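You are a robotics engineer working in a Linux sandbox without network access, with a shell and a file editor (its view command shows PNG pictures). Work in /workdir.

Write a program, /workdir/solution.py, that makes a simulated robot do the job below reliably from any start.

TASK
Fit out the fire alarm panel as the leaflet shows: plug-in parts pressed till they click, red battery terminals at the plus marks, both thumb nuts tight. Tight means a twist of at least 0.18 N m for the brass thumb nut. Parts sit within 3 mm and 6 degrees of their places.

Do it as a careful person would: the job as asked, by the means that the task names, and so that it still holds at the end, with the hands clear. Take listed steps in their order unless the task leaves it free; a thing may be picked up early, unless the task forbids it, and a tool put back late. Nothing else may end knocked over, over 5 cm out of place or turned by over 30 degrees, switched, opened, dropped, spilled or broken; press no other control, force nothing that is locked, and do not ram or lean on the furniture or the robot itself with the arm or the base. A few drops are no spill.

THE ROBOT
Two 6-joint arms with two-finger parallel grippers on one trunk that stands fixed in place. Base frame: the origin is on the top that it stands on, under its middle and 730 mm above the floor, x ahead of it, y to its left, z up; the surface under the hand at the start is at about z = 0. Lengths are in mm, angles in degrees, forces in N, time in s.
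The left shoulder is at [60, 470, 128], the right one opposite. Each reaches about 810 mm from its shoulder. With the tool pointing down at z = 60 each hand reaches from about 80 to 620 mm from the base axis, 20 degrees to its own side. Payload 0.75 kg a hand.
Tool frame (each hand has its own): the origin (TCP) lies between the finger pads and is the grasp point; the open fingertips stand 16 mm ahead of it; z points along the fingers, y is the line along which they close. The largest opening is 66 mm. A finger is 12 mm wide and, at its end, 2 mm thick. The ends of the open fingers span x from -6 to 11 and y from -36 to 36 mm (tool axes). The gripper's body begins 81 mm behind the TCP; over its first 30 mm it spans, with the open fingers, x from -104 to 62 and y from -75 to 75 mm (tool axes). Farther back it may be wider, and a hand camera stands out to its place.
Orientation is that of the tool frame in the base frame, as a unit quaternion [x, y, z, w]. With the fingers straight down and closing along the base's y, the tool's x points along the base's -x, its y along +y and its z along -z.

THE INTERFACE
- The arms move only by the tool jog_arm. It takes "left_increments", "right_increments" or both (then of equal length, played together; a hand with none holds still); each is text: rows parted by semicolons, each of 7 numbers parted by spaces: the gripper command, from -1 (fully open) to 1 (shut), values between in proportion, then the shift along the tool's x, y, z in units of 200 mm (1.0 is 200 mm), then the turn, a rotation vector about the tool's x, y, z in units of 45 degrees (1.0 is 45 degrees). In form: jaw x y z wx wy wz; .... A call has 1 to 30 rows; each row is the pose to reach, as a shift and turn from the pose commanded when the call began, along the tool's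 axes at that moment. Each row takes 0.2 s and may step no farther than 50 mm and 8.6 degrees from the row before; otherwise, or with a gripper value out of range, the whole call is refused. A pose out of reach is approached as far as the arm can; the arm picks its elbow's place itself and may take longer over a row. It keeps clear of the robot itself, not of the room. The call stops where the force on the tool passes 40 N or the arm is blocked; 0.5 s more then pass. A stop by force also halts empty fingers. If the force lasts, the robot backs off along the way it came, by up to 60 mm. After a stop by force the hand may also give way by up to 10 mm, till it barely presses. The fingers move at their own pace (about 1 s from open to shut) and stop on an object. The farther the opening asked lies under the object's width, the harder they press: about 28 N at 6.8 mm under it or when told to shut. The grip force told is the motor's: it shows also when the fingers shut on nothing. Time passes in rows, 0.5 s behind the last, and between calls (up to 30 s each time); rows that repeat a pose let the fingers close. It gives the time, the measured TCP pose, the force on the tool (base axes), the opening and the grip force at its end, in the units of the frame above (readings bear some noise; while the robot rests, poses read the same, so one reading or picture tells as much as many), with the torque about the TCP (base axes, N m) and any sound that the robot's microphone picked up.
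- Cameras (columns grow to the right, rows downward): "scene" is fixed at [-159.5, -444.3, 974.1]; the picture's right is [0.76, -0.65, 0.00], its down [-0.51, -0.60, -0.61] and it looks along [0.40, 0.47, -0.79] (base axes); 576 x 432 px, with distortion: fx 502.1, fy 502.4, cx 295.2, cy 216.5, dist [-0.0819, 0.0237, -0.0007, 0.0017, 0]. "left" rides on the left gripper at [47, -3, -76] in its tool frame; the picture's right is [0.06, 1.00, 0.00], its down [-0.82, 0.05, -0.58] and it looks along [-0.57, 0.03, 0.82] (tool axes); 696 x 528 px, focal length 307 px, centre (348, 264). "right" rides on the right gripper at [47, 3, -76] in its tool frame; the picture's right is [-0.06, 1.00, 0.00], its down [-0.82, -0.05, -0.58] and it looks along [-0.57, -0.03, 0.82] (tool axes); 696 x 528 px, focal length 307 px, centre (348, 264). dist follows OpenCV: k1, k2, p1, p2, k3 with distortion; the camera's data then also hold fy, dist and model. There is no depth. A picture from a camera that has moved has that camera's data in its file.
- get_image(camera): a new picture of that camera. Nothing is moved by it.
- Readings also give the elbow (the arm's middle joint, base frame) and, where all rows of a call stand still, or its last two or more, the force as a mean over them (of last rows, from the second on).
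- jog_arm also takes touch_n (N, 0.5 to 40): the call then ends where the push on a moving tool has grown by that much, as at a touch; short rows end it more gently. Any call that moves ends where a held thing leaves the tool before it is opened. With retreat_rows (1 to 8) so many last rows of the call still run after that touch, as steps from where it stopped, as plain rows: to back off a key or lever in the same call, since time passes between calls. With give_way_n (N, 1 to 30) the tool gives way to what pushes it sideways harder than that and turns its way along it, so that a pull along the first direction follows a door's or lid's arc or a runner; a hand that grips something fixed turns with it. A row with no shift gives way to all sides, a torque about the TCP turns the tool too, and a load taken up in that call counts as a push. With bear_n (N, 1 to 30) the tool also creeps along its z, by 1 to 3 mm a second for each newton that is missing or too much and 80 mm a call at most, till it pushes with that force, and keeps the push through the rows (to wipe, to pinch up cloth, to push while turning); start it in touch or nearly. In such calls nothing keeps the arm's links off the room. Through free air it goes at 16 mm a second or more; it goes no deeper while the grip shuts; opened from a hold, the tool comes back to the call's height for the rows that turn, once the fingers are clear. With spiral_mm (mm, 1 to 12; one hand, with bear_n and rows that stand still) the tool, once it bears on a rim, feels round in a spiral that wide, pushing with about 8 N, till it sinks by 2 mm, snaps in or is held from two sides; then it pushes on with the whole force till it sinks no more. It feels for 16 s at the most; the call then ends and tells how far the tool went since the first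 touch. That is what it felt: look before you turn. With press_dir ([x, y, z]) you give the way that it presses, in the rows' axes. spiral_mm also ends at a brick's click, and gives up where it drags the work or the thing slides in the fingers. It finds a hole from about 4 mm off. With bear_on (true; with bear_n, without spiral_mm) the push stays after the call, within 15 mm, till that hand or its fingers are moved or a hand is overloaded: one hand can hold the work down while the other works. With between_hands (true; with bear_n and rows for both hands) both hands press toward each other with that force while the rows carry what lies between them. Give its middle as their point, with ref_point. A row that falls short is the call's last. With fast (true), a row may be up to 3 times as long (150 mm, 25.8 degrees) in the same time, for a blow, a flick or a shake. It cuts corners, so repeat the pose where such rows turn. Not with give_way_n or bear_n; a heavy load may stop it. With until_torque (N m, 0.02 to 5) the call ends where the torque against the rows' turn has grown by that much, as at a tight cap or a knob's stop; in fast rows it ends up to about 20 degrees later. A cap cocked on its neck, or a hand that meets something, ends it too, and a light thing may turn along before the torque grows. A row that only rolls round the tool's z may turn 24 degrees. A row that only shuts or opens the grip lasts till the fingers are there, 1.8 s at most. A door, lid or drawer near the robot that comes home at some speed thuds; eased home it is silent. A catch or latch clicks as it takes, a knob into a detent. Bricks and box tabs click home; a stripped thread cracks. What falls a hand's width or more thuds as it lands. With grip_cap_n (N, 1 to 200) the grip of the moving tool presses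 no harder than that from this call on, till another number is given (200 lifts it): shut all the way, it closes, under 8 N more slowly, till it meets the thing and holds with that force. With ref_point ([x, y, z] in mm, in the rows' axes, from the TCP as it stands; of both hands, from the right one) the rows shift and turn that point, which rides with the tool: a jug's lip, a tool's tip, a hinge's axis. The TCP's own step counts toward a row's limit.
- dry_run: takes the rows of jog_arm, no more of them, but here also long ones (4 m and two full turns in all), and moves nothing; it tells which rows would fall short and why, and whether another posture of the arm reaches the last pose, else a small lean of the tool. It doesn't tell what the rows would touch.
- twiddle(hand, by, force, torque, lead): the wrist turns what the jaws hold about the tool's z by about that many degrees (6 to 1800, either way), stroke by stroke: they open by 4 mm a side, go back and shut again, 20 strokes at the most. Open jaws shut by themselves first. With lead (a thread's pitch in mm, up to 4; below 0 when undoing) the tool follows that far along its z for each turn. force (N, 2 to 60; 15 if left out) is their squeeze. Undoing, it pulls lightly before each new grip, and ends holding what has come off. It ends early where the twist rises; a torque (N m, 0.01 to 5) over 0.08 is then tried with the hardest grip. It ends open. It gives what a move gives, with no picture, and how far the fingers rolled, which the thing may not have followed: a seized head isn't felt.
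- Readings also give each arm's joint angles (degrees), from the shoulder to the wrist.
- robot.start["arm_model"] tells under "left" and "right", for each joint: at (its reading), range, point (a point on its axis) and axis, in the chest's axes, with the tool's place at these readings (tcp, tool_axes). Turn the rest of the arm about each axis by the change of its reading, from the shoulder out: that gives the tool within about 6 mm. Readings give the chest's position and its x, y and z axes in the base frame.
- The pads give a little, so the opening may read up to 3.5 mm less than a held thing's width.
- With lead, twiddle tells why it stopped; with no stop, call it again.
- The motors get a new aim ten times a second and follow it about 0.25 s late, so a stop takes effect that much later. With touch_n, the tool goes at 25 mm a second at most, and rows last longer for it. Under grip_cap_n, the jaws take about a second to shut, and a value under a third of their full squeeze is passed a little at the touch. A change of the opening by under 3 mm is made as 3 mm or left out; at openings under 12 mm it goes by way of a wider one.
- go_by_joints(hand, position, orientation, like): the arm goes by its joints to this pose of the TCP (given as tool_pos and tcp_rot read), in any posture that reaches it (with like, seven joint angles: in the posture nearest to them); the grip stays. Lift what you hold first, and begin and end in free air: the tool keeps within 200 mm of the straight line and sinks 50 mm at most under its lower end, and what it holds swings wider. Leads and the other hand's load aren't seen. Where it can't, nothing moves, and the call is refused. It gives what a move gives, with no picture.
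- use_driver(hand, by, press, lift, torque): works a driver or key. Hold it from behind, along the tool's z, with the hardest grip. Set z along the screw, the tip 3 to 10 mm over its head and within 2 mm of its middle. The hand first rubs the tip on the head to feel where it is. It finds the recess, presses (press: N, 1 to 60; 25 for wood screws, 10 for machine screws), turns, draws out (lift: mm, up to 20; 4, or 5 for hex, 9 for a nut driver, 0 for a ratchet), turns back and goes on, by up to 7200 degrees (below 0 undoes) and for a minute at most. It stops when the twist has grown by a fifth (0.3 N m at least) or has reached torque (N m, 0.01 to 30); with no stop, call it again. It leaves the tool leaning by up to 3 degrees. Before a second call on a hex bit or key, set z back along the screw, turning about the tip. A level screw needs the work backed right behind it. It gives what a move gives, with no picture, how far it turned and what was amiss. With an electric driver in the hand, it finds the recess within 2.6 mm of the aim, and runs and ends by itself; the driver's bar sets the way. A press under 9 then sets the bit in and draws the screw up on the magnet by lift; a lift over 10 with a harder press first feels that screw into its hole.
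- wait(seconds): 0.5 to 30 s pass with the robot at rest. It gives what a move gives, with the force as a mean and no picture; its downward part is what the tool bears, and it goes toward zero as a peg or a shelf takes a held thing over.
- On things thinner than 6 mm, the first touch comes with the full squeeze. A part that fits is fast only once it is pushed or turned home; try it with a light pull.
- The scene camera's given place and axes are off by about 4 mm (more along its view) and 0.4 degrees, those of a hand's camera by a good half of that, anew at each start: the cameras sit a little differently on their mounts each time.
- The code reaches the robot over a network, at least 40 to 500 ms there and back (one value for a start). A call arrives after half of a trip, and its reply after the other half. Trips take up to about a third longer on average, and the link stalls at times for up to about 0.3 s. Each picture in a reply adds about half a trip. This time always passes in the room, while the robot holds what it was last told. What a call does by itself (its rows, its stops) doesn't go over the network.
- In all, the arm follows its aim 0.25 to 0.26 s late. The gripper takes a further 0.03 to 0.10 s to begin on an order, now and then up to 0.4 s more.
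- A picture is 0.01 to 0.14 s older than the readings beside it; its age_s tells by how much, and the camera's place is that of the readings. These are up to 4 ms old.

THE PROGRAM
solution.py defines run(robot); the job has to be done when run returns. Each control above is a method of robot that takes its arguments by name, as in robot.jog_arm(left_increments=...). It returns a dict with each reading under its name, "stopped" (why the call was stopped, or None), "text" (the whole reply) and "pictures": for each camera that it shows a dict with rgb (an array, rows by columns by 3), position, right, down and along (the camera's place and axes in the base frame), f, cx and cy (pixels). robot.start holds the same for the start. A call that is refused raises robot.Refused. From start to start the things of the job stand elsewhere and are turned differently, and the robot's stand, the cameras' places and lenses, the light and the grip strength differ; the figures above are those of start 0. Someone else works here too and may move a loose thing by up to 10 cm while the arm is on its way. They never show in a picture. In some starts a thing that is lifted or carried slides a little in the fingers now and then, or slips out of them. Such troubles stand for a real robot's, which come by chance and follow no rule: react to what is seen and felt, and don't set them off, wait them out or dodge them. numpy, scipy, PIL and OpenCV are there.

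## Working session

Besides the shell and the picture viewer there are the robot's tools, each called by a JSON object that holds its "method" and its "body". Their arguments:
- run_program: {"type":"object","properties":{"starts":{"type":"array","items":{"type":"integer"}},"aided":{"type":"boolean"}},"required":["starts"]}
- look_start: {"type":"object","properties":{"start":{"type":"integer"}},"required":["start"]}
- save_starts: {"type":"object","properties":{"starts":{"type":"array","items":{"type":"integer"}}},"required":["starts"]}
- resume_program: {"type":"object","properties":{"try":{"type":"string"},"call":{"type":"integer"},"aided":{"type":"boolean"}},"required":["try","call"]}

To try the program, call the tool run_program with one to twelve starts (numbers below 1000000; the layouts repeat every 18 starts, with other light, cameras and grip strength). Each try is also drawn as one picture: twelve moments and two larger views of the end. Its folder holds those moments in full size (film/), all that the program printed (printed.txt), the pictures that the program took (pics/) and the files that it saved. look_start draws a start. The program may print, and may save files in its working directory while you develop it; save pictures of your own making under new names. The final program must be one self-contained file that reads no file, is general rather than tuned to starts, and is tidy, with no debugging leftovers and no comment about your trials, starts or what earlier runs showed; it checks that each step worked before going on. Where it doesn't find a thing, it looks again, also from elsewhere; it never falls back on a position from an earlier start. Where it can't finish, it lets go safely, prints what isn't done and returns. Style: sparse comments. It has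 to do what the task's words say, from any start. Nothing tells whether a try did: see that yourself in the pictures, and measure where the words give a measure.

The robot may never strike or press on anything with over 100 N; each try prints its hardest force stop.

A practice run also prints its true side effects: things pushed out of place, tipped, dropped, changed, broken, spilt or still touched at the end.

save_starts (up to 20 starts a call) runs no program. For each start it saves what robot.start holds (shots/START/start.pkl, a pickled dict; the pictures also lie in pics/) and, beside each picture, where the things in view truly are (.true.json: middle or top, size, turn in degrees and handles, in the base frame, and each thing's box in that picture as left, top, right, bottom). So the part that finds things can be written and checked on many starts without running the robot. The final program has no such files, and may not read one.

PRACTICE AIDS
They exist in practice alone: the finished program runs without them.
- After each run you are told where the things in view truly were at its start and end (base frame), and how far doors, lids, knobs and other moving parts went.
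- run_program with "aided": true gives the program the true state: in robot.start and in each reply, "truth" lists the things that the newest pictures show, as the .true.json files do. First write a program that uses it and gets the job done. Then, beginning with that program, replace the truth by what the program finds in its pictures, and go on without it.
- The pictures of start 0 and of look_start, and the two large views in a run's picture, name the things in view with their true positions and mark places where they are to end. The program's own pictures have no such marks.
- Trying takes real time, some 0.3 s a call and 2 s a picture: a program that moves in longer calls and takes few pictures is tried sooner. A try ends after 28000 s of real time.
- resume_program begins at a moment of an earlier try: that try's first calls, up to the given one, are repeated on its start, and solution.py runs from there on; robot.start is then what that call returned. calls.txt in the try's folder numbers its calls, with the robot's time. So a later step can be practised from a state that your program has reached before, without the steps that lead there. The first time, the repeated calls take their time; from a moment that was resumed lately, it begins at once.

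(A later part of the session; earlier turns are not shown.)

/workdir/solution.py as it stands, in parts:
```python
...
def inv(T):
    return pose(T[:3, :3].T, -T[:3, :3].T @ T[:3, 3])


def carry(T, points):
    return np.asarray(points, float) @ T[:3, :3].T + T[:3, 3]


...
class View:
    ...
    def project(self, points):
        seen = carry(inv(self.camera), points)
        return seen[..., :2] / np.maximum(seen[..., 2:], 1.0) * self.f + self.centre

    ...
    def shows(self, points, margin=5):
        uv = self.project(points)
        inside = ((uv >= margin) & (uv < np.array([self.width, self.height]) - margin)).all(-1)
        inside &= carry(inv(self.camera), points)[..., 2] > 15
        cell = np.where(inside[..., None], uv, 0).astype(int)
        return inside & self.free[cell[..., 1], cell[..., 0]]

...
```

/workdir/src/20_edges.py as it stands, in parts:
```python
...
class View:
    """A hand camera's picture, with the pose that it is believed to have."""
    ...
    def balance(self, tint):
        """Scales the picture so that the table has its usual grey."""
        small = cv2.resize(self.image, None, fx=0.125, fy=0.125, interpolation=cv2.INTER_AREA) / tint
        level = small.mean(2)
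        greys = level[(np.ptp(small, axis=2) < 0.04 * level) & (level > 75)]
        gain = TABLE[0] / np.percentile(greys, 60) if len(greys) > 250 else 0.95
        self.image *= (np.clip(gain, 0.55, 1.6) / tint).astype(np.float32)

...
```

{"method": "run_program", "body": {"starts": [9,10,11,12,13,14,15,16,17], "aided": true}}

```text
start 9: the program ran to its end; ended at 93 s after 47 calls; force stops 0; side effects: none; picture: runs/008_start9/film.png
truly, at the start (base frame, mm): standby battery middle [305.0, -285.0, 29.0], turned -176.0 degrees; standby battery middle [469.0, -235.0, 29.0], turned -30.0 degrees; red clamp bar middle [196.0, -290.0, 5.0], turned -25.0 degrees; red zone module middle [262.0, 354.0, 9.0], turned -41.0 degrees; green terminal plug middle [227.0, 95.0, 8.0], turned -128.0 degrees; yellow zone module middle [617.0, 412.0, 9.0], turned 136.0 degrees; green terminal plug middle [258.0, -16.0, 8.0], turned -131.0 degrees; green zone module middle [258.0, 210.0, 9.0], turned -103.0 degrees; green terminal plug middle [228.0, -89.0, 8.0], turned -171.0 degrees; blue zone module middle [62.0, 204.0, 9.0], turned -138.0 degrees; green terminal plug middle [176.0, 37.0, 8.0], turned 26.0 degrees; purple fuse middle [436.0, 196.0, 6.0], turned 93.0 degrees; orange fuse middle [473.0, 451.0, 6.0], turned -90.0 degrees; brown fuse middle [152.0, 82.0, 6.0], turned 14.0 degrees; white relay middle [112.0, 131.0, 11.0], turned -93.0 degrees; white relay middle [450.0, 248.0, 11.0], turned -142.0 degrees
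truly, at the end (base frame, mm): standby battery middle [305.0, -285.0, 29.0], turned -176.0 degrees; standby battery middle [469.0, -235.0, 29.0], turned -30.0 degrees; red clamp bar middle [196.0, -290.0, 5.0], turned -25.0 degrees; red zone module middle [262.0, 354.0, 9.0], turned -41.0 degrees; green terminal plug middle [227.0, 95.0, 8.0], turned -128.0 degrees; yellow zone module middle [617.0, 412.0, 9.0], turned 136.0 degrees; green terminal plug middle [258.0, -16.0, 8.0], turned -131.0 degrees; green zone module middle [258.0, 210.0, 9.0], turned -103.0 degrees; green terminal plug middle [228.0, -89.0, 8.0], turned -171.0 degrees; blue zone module middle [62.0, 204.0, 9.0], turned -138.0 degrees; green terminal plug middle [176.0, 37.0, 8.0], turned 26.0 degrees; purple fuse middle [436.0, 196.0, 6.0], turned 93.0 degrees; orange fuse middle [473.0, 451.0, 6.0], turned -90.0 degrees; brown fuse middle [152.0, 82.0, 6.0], turned 14.0 degrees; white relay middle [112.0, 131.0, 11.0], turned -93.0 degrees; white relay middle [450.0, 248.0, 11.0], turned -142.0 degrees

start 10: the program ran to its end; ended at 93 s after 47 calls; force stops 0; side effects: none; picture: runs/008_start10/film.png
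truly, at the start (base frame, mm): standby battery middle [392.0, -234.0, 29.0], turned -133.0 degrees; standby battery middle [372.0, -346.0, 29.0], turned -32.0 degrees; red clamp bar middle [276.0, -305.0, 5.0], turned 59.0 degrees; red zone module middle [553.0, 209.0, 9.0], turned -34.0 degrees; green terminal plug middle [261.0, 191.0, 8.0], turned 156.0 degrees; yellow zone module middle [240.0, 248.0, 9.0], turned -173.0 degrees; green terminal plug middle [258.0, 75.0, 8.0], turned 58.0 degrees; green zone module middle [153.0, 322.0, 9.0], turned -52.0 degrees; green terminal plug middle [248.0, -89.0, 8.0], turned 98.0 degrees; blue zone module middle [442.0, 408.0, 9.0], turned 99.0 degrees; green terminal plug middle [226.0, -13.0, 8.0], turned -34.0 degrees; purple fuse middle [349.0, 316.0, 6.0], turned 140.0 degrees; orange fuse middle [490.0, 272.0, 6.0], turned 175.0 degrees; brown fuse middle [144.0, 167.0, 6.0], turned 163.0 degrees; white relay middle [97.0, 85.0, 11.0], turned -175.0 degrees; white relay middle [393.0, 251.0, 11.0], turned 89.0 degrees
truly, at the end (base frame, mm): standby battery middle [392.0, -234.0, 29.0], turned -133.0 degrees; standby battery middle [372.0, -346.0, 29.0], turned -32.0 degrees; red clamp bar middle [276.0, -305.0, 5.0], turned 59.0 degrees; red zone module middle [553.0, 209.0, 9.0], turned -34.0 degrees; green terminal plug middle [261.0, 191.0, 8.0], turned 156.0 degrees; yellow zone module middle [240.0, 248.0, 9.0], turned -173.0 degrees; green terminal plug middle [258.0, 75.0, 8.0], turned 58.0 degrees; green zone module middle [153.0, 322.0, 9.0], turned -52.0 degrees; green terminal plug middle [248.0, -89.0, 8.0], turned 98.0 degrees; blue zone module middle [442.0, 408.0, 9.0], turned 99.0 degrees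; green terminal plug middle [226.0, -13.0, 8.0], turned -34.0 degrees; purple fuse middle [349.0, 316.0, 6.0], turned 140.0 degrees; orange fuse middle [490.0, 272.0, 6.0], turned 175.0 degrees; brown fuse middle [144.0, 167.0, 6.0], turned 163.0 degrees; white relay middle [97.0, 85.0, 11.0], turned -175.0 degrees; white relay middle [393.0, 251.0, 11.0], turned 89.0 degrees

start 11: the program ran to its end; ended at 114 s after 47 calls; force stops 0; side effects: none; picture: runs/008_start11/film.png
truly, at the start (base frame, mm): standby battery middle [364.0, -213.0, 29.0], turned -86.0 degrees; standby battery middle [486.0, -274.0, 29.0], turned -124.0 degrees; red clamp bar middle [218.0, -252.0, 5.0], turned -2.0 degrees; red zone module middle [438.0, 290.0, 9.0], turned 19.0 degrees; green terminal plug middle [140.0, 129.0, 8.0], turned 49.0 degrees; yellow zone module middle [241.0, 199.0, 9.0], turned -83.0 degrees; green terminal plug middle [219.0, 77.0, 8.0], turned 87.0 degrees; green zone module middle [344.0, 453.0, 9.0], turned -164.0 degrees; green terminal plug middle [253.0, -21.0, 8.0], turned -141.0 degrees; blue zone module middle [325.0, 217.0, 9.0], turned -102.0 degrees; green terminal plug middle [132.0, -60.0, 8.0], turned 102.0 degrees; purple fuse middle [176.0, 78.0, 6.0], turned 100.0 degrees; orange fuse middle [462.0, 215.0, 6.0], turned 65.0 degrees; brown fuse middle [257.0, 262.0, 6.0], turned -88.0 degrees; white relay middle [586.0, 342.0, 11.0], turned 60.0 degrees; white relay middle [342.0, 339.0, 11.0], turned 105.0 degrees
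truly, at the end (base frame, mm): standby battery middle [364.0, -213.0, 29.0], turned -86.0 degrees; standby battery middle [486.0, -274.0, 29.0], turned -124.0 degrees; red clamp bar middle [218.0, -252.0, 5.0], turned -2.0 degrees; red zone module middle [438.0, 290.0, 9.0], turned 19.0 degrees; green terminal plug middle [140.0, 129.0, 8.0], turned 49.0 degrees; yellow zone module middle [241.0, 199.0, 9.0], turned -83.0 degrees; green terminal plug middle [219.0, 77.0, 8.0], turned 87.0 degrees; green zone module middle [344.0, 453.0, 9.0], turned -164.0 degrees; green terminal plug middle [253.0, -21.0, 8.0], turned -141.0 degrees; blue zone module middle [325.0, 217.0, 9.0], turned -102.0 degrees; green terminal plug middle [132.0, -60.0, 8.0], turned 102.0 degrees; purple fuse middle [176.0, 78.0, 6.0], turned 100.0 degrees; orange fuse middle [462.0, 215.0, 6.0], turned 65.0 degrees; brown fuse middle [257.0, 262.0, 6.0], turned -88.0 degrees; white relay middle [586.0, 342.0, 11.0], turned 60.0 degrees; white relay middle [342.0, 339.0, 11.0], turned 105.0 degrees

start 12: the program ran to its end; ended at 90 s after 47 calls; force stops 0; side effects: none; picture: runs/008_start12/film.png
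truly, at the start (base frame, mm): standby battery middle [272.0, -230.0, 29.0], turned -135.0 degrees; standby battery middle [442.0, -232.0, 29.0], turned -45.0 degrees; red clamp bar middle [559.0, -315.0, 5.0], turned 31.0 degrees; red zone module middle [186.0, 282.0, 9.0], turned -50.0 degrees; green terminal plug middle [216.0, 134.0, 8.0], turned -36.0 degrees; yellow zone module middle [425.0, 254.0, 9.0], turned -66.0 degrees; green terminal plug middle [263.0, 37.0, 8.0], turned 80.0 degrees; green zone module middle [562.0, 254.0, 9.0], turned -144.0 degrees; green terminal plug middle [182.0, 80.0, 8.0], turned -33.0 degrees; blue zone module middle [512.0, 331.0, 9.0], turned 25.0 degrees; green terminal plug middle [175.0, -66.0, 8.0], turned -177.0 degrees; purple fuse middle [431.0, 352.0, 6.0], turned 135.0 degrees; orange fuse middle [162.0, -13.0, 6.0], turned 41.0 degrees; brown fuse middle [162.0, 388.0, 6.0], turned 66.0 degrees; white relay middle [283.0, 344.0, 11.0], turned 144.0 degrees; white relay middle [266.0, 213.0, 11.0], turned 126.0 degrees
truly, at the end (base frame, mm): standby battery middle [272.0, -230.0, 29.0], turned -135.0 degrees; standby battery middle [442.0, -232.0, 29.0], turned -45.0 degrees; red clamp bar middle [559.0, -315.0, 5.0], turned 31.0 degrees; red zone module middle [186.0, 282.0, 9.0], turned -50.0 degrees; green terminal plug middle [216.0, 134.0, 8.0], turned -36.0 degrees; yellow zone module middle [425.0, 254.0, 9.0], turned -66.0 degrees; green terminal plug middle [263.0, 37.0, 8.0], turned 80.0 degrees; green zone module middle [562.0, 254.0, 9.0], turned -144.0 degrees; green terminal plug middle [182.0, 80.0, 8.0], turned -33.0 degrees; blue zone module middle [512.0, 331.0, 9.0], turned 25.0 degrees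; green terminal plug middle [175.0, -66.0, 8.0], turned -177.0 degrees; purple fuse middle [431.0, 352.0, 6.0], turned 135.0 degrees; orange fuse middle [162.0, -13.0, 6.0], turned 41.0 degrees; brown fuse middle [162.0, 388.0, 6.0], turned 66.0 degrees; white relay middle [283.0, 344.0, 11.0], turned 144.0 degrees; white relay middle [266.0, 213.0, 11.0], turned 126.0 degrees

start 13: the program ran to its end; ended at 90 s after 47 calls; force stops 0; side effects: none; picture: runs/008_start13/film.png
truly, at the start (base frame, mm): standby battery middle [397.0, -138.0, 29.0], turned 0.0 degrees; standby battery middle [333.0, -249.0, 29.0], turned 95.0 degrees; red clamp bar middle [181.0, -116.0, 5.0], turned 2.0 degrees; red zone module middle [499.0, 400.0, 9.0], turned 131.0 degrees; green terminal plug middle [295.0, 327.0, 8.0], turned 88.0 degrees; yellow zone module middle [445.0, 510.0, 9.0], turned 114.0 degrees; green terminal plug middle [190.0, 160.0, 8.0], turned -139.0 degrees; green zone module middle [449.0, 316.0, 9.0], turned -107.0 degrees; green terminal plug middle [173.0, 4.0, 8.0], turned -107.0 degrees; blue zone module middle [279.0, 469.0, 9.0], turned 119.0 degrees; green terminal plug middle [143.0, 46.0, 8.0], turned 161.0 degrees; purple fuse middle [219.0, 354.0, 6.0], turned 130.0 degrees; orange fuse middle [343.0, 287.0, 6.0], turned 101.0 degrees; brown fuse middle [592.0, 394.0, 6.0], turned -118.0 degrees; white relay middle [69.0, 218.0, 11.0], turned -155.0 degrees; white relay middle [349.0, 435.0, 11.0], turned 53.0 degrees
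truly, at the end (base frame, mm): standby battery middle [397.0, -138.0, 29.0], turned 0.0 degrees; standby battery middle [333.0, -249.0, 29.0], turned 95.0 degrees; red clamp bar middle [181.0, -116.0, 5.0], turned 2.0 degrees; red zone module middle [499.0, 400.0, 9.0], turned 131.0 degrees; green terminal plug middle [295.0, 327.0, 8.0], turned 88.0 degrees; yellow zone module middle [445.0, 510.0, 9.0], turned 114.0 degrees; green terminal plug middle [190.0, 160.0, 8.0], turned -139.0 degrees; green zone module middle [449.0, 316.0, 9.0], turned -107.0 degrees; green terminal plug middle [173.0, 4.0, 8.0], turned -107.0 degrees; blue zone module middle [279.0, 469.0, 9.0], turned 119.0 degrees; green terminal plug middle [143.0, 46.0, 8.0], turned 161.0 degrees; purple fuse middle [219.0, 354.0, 6.0], turned 130.0 degrees; orange fuse middle [343.0, 287.0, 6.0], turned 101.0 degrees; brown fuse middle [592.0, 394.0, 6.0], turned -118.0 degrees; white relay middle [69.0, 218.0, 11.0], turned -155.0 degrees; white relay middle [349.0, 435.0, 11.0], turned 53.0 degrees

start 14: the program ran to its end; ended at 96 s after 47 calls; force stops 0; side effects: none; picture: runs/008_start14/film.png
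truly, at the start (base frame, mm): standby battery middle [473.0, -205.0, 29.0], turned -40.0 degrees; standby battery middle [491.0, -342.0, 29.0], turned -120.0 degrees; red clamp bar middle [316.0, -273.0, 5.0], turned -57.0 degrees; red zone module middle [385.0, 251.0, 9.0], turned -94.0 degrees; green terminal plug middle [128.0, 238.0, 8.0], turned -22.0 degrees; yellow zone module middle [337.0, 328.0, 9.0], turned 105.0 degrees; green terminal plug middle [243.0, 97.0, 8.0], turned 24.0 degrees; green zone module middle [566.0, 414.0, 9.0], turned -43.0 degrees; green terminal plug middle [108.0, -11.0, 8.0], turned -87.0 degrees; blue zone module middle [490.0, 224.0, 9.0], turned -77.0 degrees; green terminal plug middle [173.0, 50.0, 8.0], turned 24.0 degrees; purple fuse middle [290.0, 429.0, 6.0], turned 173.0 degrees; orange fuse middle [147.0, 110.0, 6.0], turned 1.0 degrees; brown fuse middle [250.0, 147.0, 6.0], turned -83.0 degrees; white relay middle [81.0, 331.0, 11.0], turned 99.0 degrees; white relay middle [569.0, 265.0, 11.0], turned -4.0 degrees
truly, at the end (base frame, mm): standby battery middle [473.0, -205.0, 29.0], turned -40.0 degrees; standby battery middle [491.0, -342.0, 29.0], turned -120.0 degrees; red clamp bar middle [316.0, -273.0, 5.0], turned -57.0 degrees; red zone module middle [385.0, 251.0, 9.0], turned -94.0 degrees; green terminal plug middle [128.0, 238.0, 8.0], turned -22.0 degrees; yellow zone module middle [337.0, 328.0, 9.0], turned 105.0 degrees; green terminal plug middle [243.0, 97.0, 8.0], turned 24.0 degrees; green zone module middle [566.0, 414.0, 9.0], turned -43.0 degrees; green terminal plug middle [108.0, -11.0, 8.0], turned -87.0 degrees; blue zone module middle [490.0, 224.0, 9.0], turned -77.0 degrees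; green terminal plug middle [173.0, 50.0, 8.0], turned 24.0 degrees; purple fuse middle [290.0, 429.0, 6.0], turned 173.0 degrees; orange fuse middle [147.0, 110.0, 6.0], turned 1.0 degrees; brown fuse middle [250.0, 147.0, 6.0], turned -83.0 degrees; white relay middle [81.0, 331.0, 11.0], turned 99.0 degrees; white relay middle [569.0, 265.0, 11.0], turned -4.0 degrees

start 15: the program ran to its end; ended at 86 s after 47 calls; force stops 0; side effects: none; picture: runs/008_start15/film.png
truly, at the start (base frame, mm): standby battery middle [381.0, -242.0, 29.0], turned -102.0 degrees; standby battery middle [479.0, -362.0, 29.0], turned -64.0 degrees; red clamp bar middle [234.0, -209.0, 5.0], turned 94.0 degrees; red zone module middle [364.0, 440.0, 9.0], turned 59.0 degrees; green terminal plug middle [353.0, 214.0, 8.0], turned 112.0 degrees; yellow zone module middle [160.0, 258.0, 9.0], turned 169.0 degrees; green terminal plug middle [242.0, 162.0, 8.0], turned -22.0 degrees; green zone module middle [286.0, 282.0, 9.0], turned 141.0 degrees; green terminal plug middle [248.0, 67.0, 8.0], turned 174.0 degrees; blue zone module middle [151.0, 181.0, 9.0], turned 159.0 degrees; green terminal plug middle [236.0, -95.0, 8.0], turned 127.0 degrees; orange fuse middle [137.0, -29.0, 6.0], turned 17.0 degrees; brown fuse middle [410.0, 318.0, 6.0], turned 54.0 degrees; white relay middle [162.0, 68.0, 11.0], turned 40.0 degrees; white relay middle [501.0, 291.0, 11.0], turned 0.0 degrees; black buzzer middle [107.0, 88.0, 11.0], turned -122.0 degrees
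truly, at the end (base frame, mm): standby battery middle [381.0, -242.0, 29.0], turned -102.0 degrees; standby battery middle [479.0, -362.0, 29.0], turned -64.0 degrees; red clamp bar middle [234.0, -209.0, 5.0], turned 94.0 degrees; red zone module middle [364.0, 440.0, 9.0], turned 59.0 degrees; green terminal plug middle [353.0, 214.0, 8.0], turned 112.0 degrees; yellow zone module middle [160.0, 258.0, 9.0], turned 169.0 degrees; green terminal plug middle [242.0, 162.0, 8.0], turned -22.0 degrees; green zone module middle [286.0, 282.0, 9.0], turned 141.0 degrees; green terminal plug middle [248.0, 67.0, 8.0], turned 174.0 degrees; blue zone module middle [151.0, 181.0, 9.0], turned 159.0 degrees; green terminal plug middle [236.0, -95.0, 8.0], turned 127.0 degrees; purple fuse middle [489.0, 363.0, 6.0], turned 142.0 degrees; orange fuse middle [137.0, -29.0, 6.0], turned 17.0 degrees; brown fuse middle [410.0, 318.0, 6.0], turned 54.0 degrees; white relay middle [162.0, 68.0, 11.0], turned 40.0 degrees; white relay middle [501.0, 291.0, 11.0], turned 0.0 degrees

start 16: the program ran to its end; ended at 98 s after 47 calls; force stops 0; side effects: none; picture: runs/008_start16/film.png
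truly, at the start (base frame, mm): standby battery middle [292.0, -258.0, 29.0], turned -76.0 degrees; standby battery middle [272.0, -410.0, 29.0], turned -91.0 degrees; red clamp bar middle [474.0, -249.0, 5.0], turned -166.0 degrees; red zone module middle [246.0, 295.0, 9.0], turned -150.0 degrees; green terminal plug middle [177.0, 133.0, 8.0], turned 111.0 degrees; yellow zone module middle [228.0, 222.0, 9.0], turned 109.0 degrees; green terminal plug middle [92.0, 165.0, 8.0], turned -18.0 degrees; green zone module middle [388.0, 194.0, 9.0], turned -3.0 degrees; green terminal plug middle [119.0, 93.0, 8.0], turned -128.0 degrees; blue zone module middle [361.0, 436.0, 9.0], turned 46.0 degrees; green terminal plug middle [177.0, -47.0, 8.0], turned -104.0 degrees; purple fuse middle [486.0, 283.0, 6.0], turned 134.0 degrees; orange fuse middle [181.0, 292.0, 6.0], turned -143.0 degrees; brown fuse middle [420.0, 257.0, 6.0], turned 25.0 degrees; white relay middle [315.0, 271.0, 11.0], turned 95.0 degrees; white relay middle [130.0, 263.0, 11.0], turned 102.0 degrees
truly, at the end (base frame, mm): standby battery middle [292.0, -258.0, 29.0], turned -76.0 degrees; standby battery middle [272.0, -410.0, 29.0], turned -91.0 degrees; red clamp bar middle [474.0, -249.0, 5.0], turned -166.0 degrees; red zone module middle [246.0, 295.0, 9.0], turned -150.0 degrees; green terminal plug middle [177.0, 133.0, 8.0], turned 111.0 degrees; yellow zone module middle [228.0, 222.0, 9.0], turned 109.0 degrees; green terminal plug middle [92.0, 165.0, 8.0], turned -18.0 degrees; green zone module middle [388.0, 194.0, 9.0], turned -3.0 degrees; green terminal plug middle [119.0, 93.0, 8.0], turned -128.0 degrees; blue zone module middle [361.0, 436.0, 9.0], turned 46.0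 degrees; green terminal plug middle [177.0, -47.0, 8.0], turned -104.0 degrees; purple fuse middle [486.0, 283.0, 6.0], turned 134.0 degrees; orange fuse middle [181.0, 292.0, 6.0], turned -143.0 degrees; brown fuse middle [420.0, 257.0, 6.0], turned 25.0 degrees; white relay middle [315.0, 271.0, 11.0], turned 95.0 degrees; white relay middle [130.0, 263.0, 11.0], turned 102.0 degrees

start 17: the program ran to its end; ended at 88 s after 47 calls; force stops 0; side effects: none; picture: runs/008_start17/film.png
truly, at the start (base frame, mm): standby battery middle [373.0, -223.0, 29.0], turned -93.0 degrees; standby battery middle [475.0, -295.0, 29.0], turned 153.0 degrees; red clamp bar middle [354.0, -348.0, 5.0], turned -39.0 degrees; red zone module middle [256.0, 276.0, 9.0], turned 152.0 degrees; green terminal plug middle [168.0, 145.0, 8.0], turned 149.0 degrees; yellow zone module middle [281.0, 418.0, 9.0], turned 98.0 degrees; green terminal plug middle [190.0, 33.0, 8.0], turned -103.0 degrees; green zone module middle [145.0, 358.0, 9.0], turned 95.0 degrees; green terminal plug middle [125.0, -20.0, 8.0], turned 180.0 degrees; blue zone module middle [331.0, 338.0, 9.0], turned 24.0 degrees; green terminal plug middle [191.0, -120.0, 8.0], turned 76.0 degrees; purple fuse middle [195.0, 93.0, 6.0], turned 36.0 degrees; orange fuse middle [360.0, 259.0, 6.0], turned -79.0 degrees; brown fuse middle [412.0, 373.0, 6.0], turned 159.0 degrees; white relay middle [98.0, 125.0, 11.0], turned 109.0 degrees; white relay middle [135.0, 269.0, 11.0], turned 92.0 degrees
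truly, at the end (base frame, mm): standby battery middle [373.0, -223.0, 29.0], turned -93.0 degrees; standby battery middle [475.0, -295.0, 29.0], turned 153.0 degrees; red clamp bar middle [354.0, -348.0, 5.0], turned -39.0 degrees; red zone module middle [256.0, 276.0, 9.0], turned 152.0 degrees; green terminal plug middle [168.0, 145.0, 8.0], turned 149.0 degrees; yellow zone module middle [281.0, 418.0, 9.0], turned 98.0 degrees; green terminal plug middle [190.0, 33.0, 8.0], turned -103.0 degrees; green zone module middle [145.0, 358.0, 9.0], turned 95.0 degrees; green terminal plug middle [125.0, -20.0, 8.0], turned 180.0 degrees; blue zone module middle [331.0, 338.0, 9.0], turned 24.0 degrees; green terminal plug middle [191.0, -120.0, 8.0], turned 76.0 degrees; purple fuse middle [195.0, 93.0, 6.0], turned 36.0 degrees; orange fuse middle [360.0, 259.0, 6.0], turned -79.0 degrees; brown fuse middle [412.0, 373.0, 6.0], turned 159.0 degrees; white relay middle [98.0, 125.0, 11.0], turned 109.0 degrees; white relay middle [135.0, 269.0, 11.0], turned 92.0 degrees
```

View /tmp/m.png

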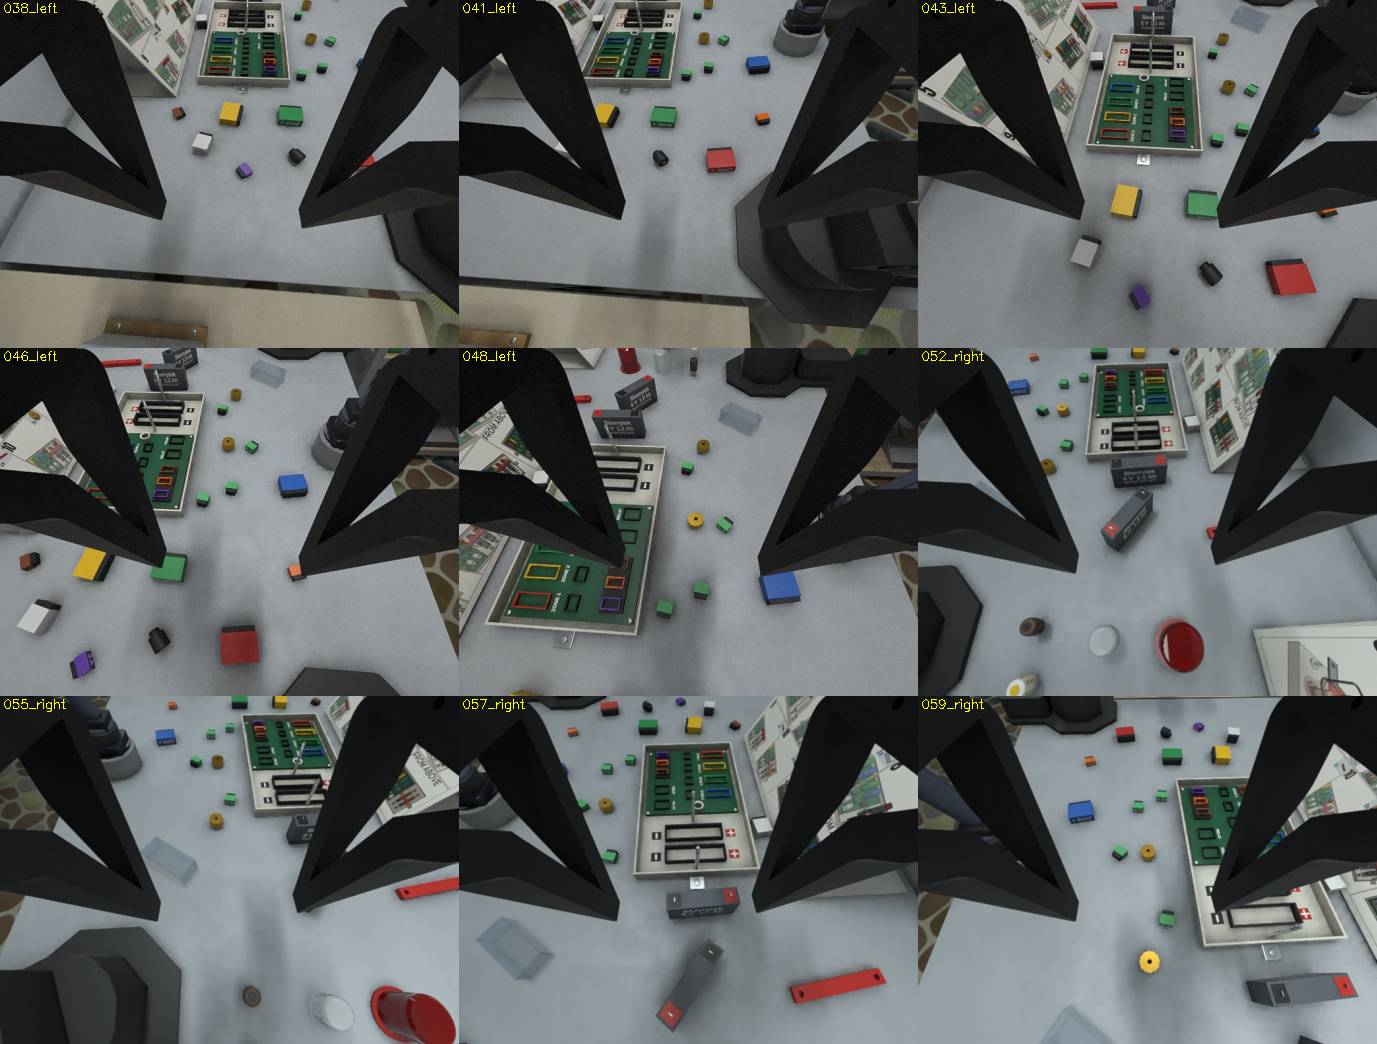

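```bash
cd /workdir; cat > dev/data.py <<'E'
import sys,pickle,glob,json,os; sys.path.insert(0,'/workdir')
import numpy as np
def things_of(d):
    return d if isinstance(d,list) else d.get('things',[])
def load(s):
    run=f'/workdir/runs/{"007" if s<9 else "008"}_start{s}'
    D=pickle.load(open(run+'/dbg.pkl','rb'))
    T={}
    L=[x for f in glob.glob(f'/workdir/shots/{s}/pics/*.true.json') for x in things_of(json.load(open(f)))]
    for p in D['pics']:
        t=p.get('truth')
        if t: L+= things_of(t) if not isinstance(t,dict) or 'things' in t else [x for v in t.values() for x in v]
    for x in L: T[(x['name'],tuple(x['centre']))]=x
    D['truth']=list(T.values())
    return D
def view_of(S,p,key='final'):
    v=S.View(p['pic'],p[key] if key in p else p['final'],p['fmount'],p['gap']); v.balance(p['tint']); return v
E
cat > /tmp/a.py <<'E'
import sys; sys.path.insert(0,'/workdir/dev')
from data import *
seen={}
for s in range(18):
    D=load(s)
    if s==9: print(type(D['pics'][3]['truth']), str(D['pics'][3]['truth'])[:600])
    print(s,len(D['truth']),np.round(D['cal'][:4],1),[ (x['name'][:8],x['centre'],x['yaw'],x['tilt']) for x in D['truth'] if any(k in x['name'] for k in('nut','buzz','cover'))])
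    for x in D['truth']: seen.setdefault((x['name'],tuple(x['size']),x['tilt'],tuple(x['foot_top_z'])),x)
for k,x in sorted(seen.items()): print(k,{a:b for a,b in x.items() if a not in('name','size','tilt','foot_top_z','box')})
E
python3 /tmp/a.py; for s in 9 10 11 12 13 14 15 16 17; do grep " panel" runs/008_start$s/log.txt | awk '{printf "%s ",$5}'; grep fingers runs/008_start$s/log.txt | awk '{printf "%.2f ",$4}'; echo; done
```

```text
0 16 [392.1  47.7   2.9   0. ] []
1 16 [392.5  -7.4   2.5  -0.4] []
2 16 [ 3.897e+02 -2.000e+00  2.400e+00 -1.000e-01] []
3 16 [ 3.854e+02  1.300e+00  1.300e+00 -3.000e-01] []
4 16 [ 3.858e+02 -9.000e-01  1.800e+00 -1.000e-01] [('black bu', [392.0, 250.0, 11.0], -135.0, 91)]
5 16 [ 3.95e+02  1.70e+00  1.80e+00 -3.00e-01] []
6 16 [340.5 143.2   1.   -1.1] []
7 16 [3.836e+02 1.300e+00 2.900e+00 3.000e-01] []
8 16 [394.7  -3.6   2.4  -0.4] []
<class 'list'> [{'name': 'standby battery', 'centre': [305.0, -285.0, 29.0], 'size': [24.0, 97.0, 57.0], 'yaw': -176.0, 'tilt': 0, 'foot_top_z': [0.0, 57.0]}, {'name': 'standby battery', 'centre': [469.0, -235.0, 29.0], 'size': [24.0, 97.0, 57.0], 'yaw': -30.0, 'tilt': 0, 'foot_top_z': [0.0, 57.0]}, {'name': 'red clamp bar', 'centre': [196.0, -290.0, 5.0], 'size': [123.0, 18.0, 10.0], 'yaw': -25.0, 'tilt': 0, 'foot_top_z': [0.0, 10.0]}, {'name': 'red zone module', 'centre': [262.0, 354.0, 9.0], 'size': [18.0, 46.0, 40.0], 'yaw': -41.0, 'tilt': 90, 'foot_top_z': [0.0, 18.0]}, {'name': 'green terminal plug', '
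9 18 [388.8  -2.6   1.2  -0.8] [('clear fu', [391.0, -377.0, 15.0], 39.0, 0), ('black bu', [485.0, 316.0, 11.0], 158.0, 91)]
10 17 [3.902e+02 1.400e+00 2.700e+00 1.000e-01] [('black bu', [326.0, 219.0, 11.0], -20.0, 91)]
11 17 [390.9  -1.    2.1  -0.4] [('black bu', [266.0, 320.0, 11.0], 161.0, 91)]
12 16 [393.4  -3.8   0.7  -0.4] []
13 16 [ 3.875e+02  9.800e+01  2.700e+00 -3.000e-01] []
14 16 [3.893e+02 6.000e-01 1.900e+00 1.000e-01] []
15 17 [387.5   4.1   2.2   0.6] [('black bu', [107.0, 88.0, 11.0], -122.0, 91)]
16 16 [ 3.401e+02  3.100e+00  2.000e+00 -2.000e-01] []
17 16 [3.346e+02 3.100e+00 1.800e+00 3.000e-01] []
('black buzzer', (22.0, 22.0, 26.0), 91, (0.0, 22.0)) {'centre': [392.0, 250.0, 11.0], 'yaw': -135.0}
('blue zone module', (18.0, 46.0, 40.0), 90, (0.0, 18.0)) {'centre': [361.0, 490.0, 9.0], 'yaw': 147.0}
('brown fuse', (12.0, 23.0, 21.0), 90, (0.0, 12.0)) {'centre': [333.0, 308.0, 6.0], 'yaw': 118.0}
('clear fuse cover', (84.0, 38.0, 31.0), 0, (0.0, 31.0)) {'centre': [391.0, -377.0, 15.0], 'yaw': 39.0}
('green terminal plug', (21.0, 15.0, 21.0), 0, (0.0, 21.0)) {'centre': [242.0, 144.0, 11.0], 'yaw': -105.0}
('green terminal plug', (21.0, 15.0, 21.0), 90, (0.0, 15.0)) {'centre': [123.0, 151.0, 8.0], 'yaw': -147.0}
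('green zone module', (18.0, 46.0, 40.0), 90, (0.0, 18.0)) {'centre': [424.0, 292.0, 9.0], 'yaw': 109.0}
('orange fuse', (12.0, 23.0, 21.0), 90, (0.0, 12.0)) {'centre': [492.0, 272.0, 6.0], 'yaw': -148.0}
('purple fuse', (12.0, 23.0, 21.0), 90, (0.0, 12.0)) {'centre': [553.0, 421.0, 6.0], 'yaw': 35.0}
('red clamp bar', (123.0, 18.0, 10.0), 0, (0.0, 10.0)) {'centre': [335.0, -273.0, 5.0], 'yaw': -78.0}
('red zone module', (18.0, 46.0, 40.0), 90, (0.0, 18.0)) {'centre': [250.0, 251.0, 9.0], 'yaw': -86.0}
('standby battery', (24.0, 97.0, 57.0), 0, (0.0, 57.0)) {'centre': [426.0, -213.0, 29.0], 'yaw': -86.0}
('white relay', (21.0, 28.0, 36.0), 90, (0.0, 21.0)) {'centre': [288.0, 320.0, 11.0], 'yaw': 90.0}
('yellow zone module', (18.0, 46.0, 40.0), 90, (0.0, 18.0)) {'centre': [202.0, 421.0, 9.0], 'yaw': 10.0}
0.79 0.78 0.78 0.83 0.88 0.79 0.84 0.77 0.79 0.92 0.95 0.99 
0.80 0.81 0.80 0.90 0.89 0.80 0.89 0.80 0.84 0.93 0.95 1.00 
0.78 0.81 0.78 0.88 0.86 0.79 0.82 0.74 0.77 0.90 0.77 1.00 
0.79 0.82 0.80 0.84 0.87 0.74 0.83 0.74 0.72 0.90 0.94 1.00 
0.80 0.82 0.80 0.89 0.88 0.85 0.82 0.80 0.84 0.92 0.97 0.94 
0.80 0.79 0.78 0.76 0.85 0.78 0.90 0.80 0.84 0.92 0.89 0.98 
0.81 0.82 0.80 0.88 0.89 0.79 0.88 0.80 0.83 0.92 0.90 1.00 
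0.75 0.79 0.75 0.84 0.84 0.45 0.85 0.77 0.84 0.93 0.94 1.00 
0.78 0.80 0.77 0.84 0.86 0.85 0.84 0.78 0.83 0.92 0.90 0.99 
```

```bash
cd /workdir; cat > /tmp/a.py <<'E'
import sys; sys.path.insert(0,'/workdir/dev')
from data import *
import solution as S, cv2
best={}
for s in range(18):
    D=load(s)
    for p in D['pics'][1:]:
        v=view_of(S,p)
        sharp=cv2.Laplacian(v.image[...,1],-1).std()
        for x in D['truth']:
            P=S.carry(p['fbase'],x['centre']); r=max(x['size'])*0.6
            if v.shows(P+np.array([[r,0,0],[-r,0,0],[0,r,0],[0,-r,0]])).all():
                z=S.carry(S.inv(v.camera),P)[2]; uv=v.project(P); h=int(r*1.3*v.f/z)
                k=x['name'].split()[-1]+str(x['tilt']>45)
                crop=cv2.getRectSubPix(v.image,(2*h,2*h),tuple(uv))[::-1,::-1,::-1]
                best.setdefault(k,[]).append((z,s,cv2.resize(np.clip(crop*1.25,0,255),(196,196),interpolation=cv2.INTER_CUBIC)))
rows=[]
for k,l in best.items():
    l.sort(key=lambda a:a[0]); ims=[a[2] for a in l[:7]]; ims+=[ims[0]*0]*(7-len(ims)); rows.append(np.hstack(ims)); print(k,[(int(a[0]),a[1]) for a in l[:7]])
cv2.imwrite('/tmp/m.png',np.clip(np.vstack(rows),0,255).astype(np.uint8))
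E
python3 /tmp/a.py
```

```text
fuseTrue [(163, 6), (187, 9), (191, 10), (194, 2), (194, 2), (200, 7), (201, 1)]
relayTrue [(159, 0), (165, 4), (183, 5), (184, 16), (185, 11), (186, 3), (187, 1)]
moduleTrue [(177, 17), (183, 14), (183, 16), (183, 6), (185, 7), (186, 14), (186, 3)]
plugTrue [(153, 11), (154, 17), (158, 12), (160, 10), (161, 9), (162, 7), (165, 11)]
batteryFalse [(175, 16), (197, 16), (199, 4), (204, 8), (204, 11), (206, 15), (208, 5)]
barFalse [(224, 6), (274, 9), (281, 14), (283, 4), (292, 0), (308, 16), (348, 3)]
plugFalse [(176, 7), (193, 7), (219, 7), (219, 2), (226, 7), (227, 2), (235, 7)]
buzzerTrue [(187, 4), (201, 10), (220, 4), (223, 10), (225, 4), (226, 9), (229, 11)]
coverFalse [(305, 9), (511, 9)]
```

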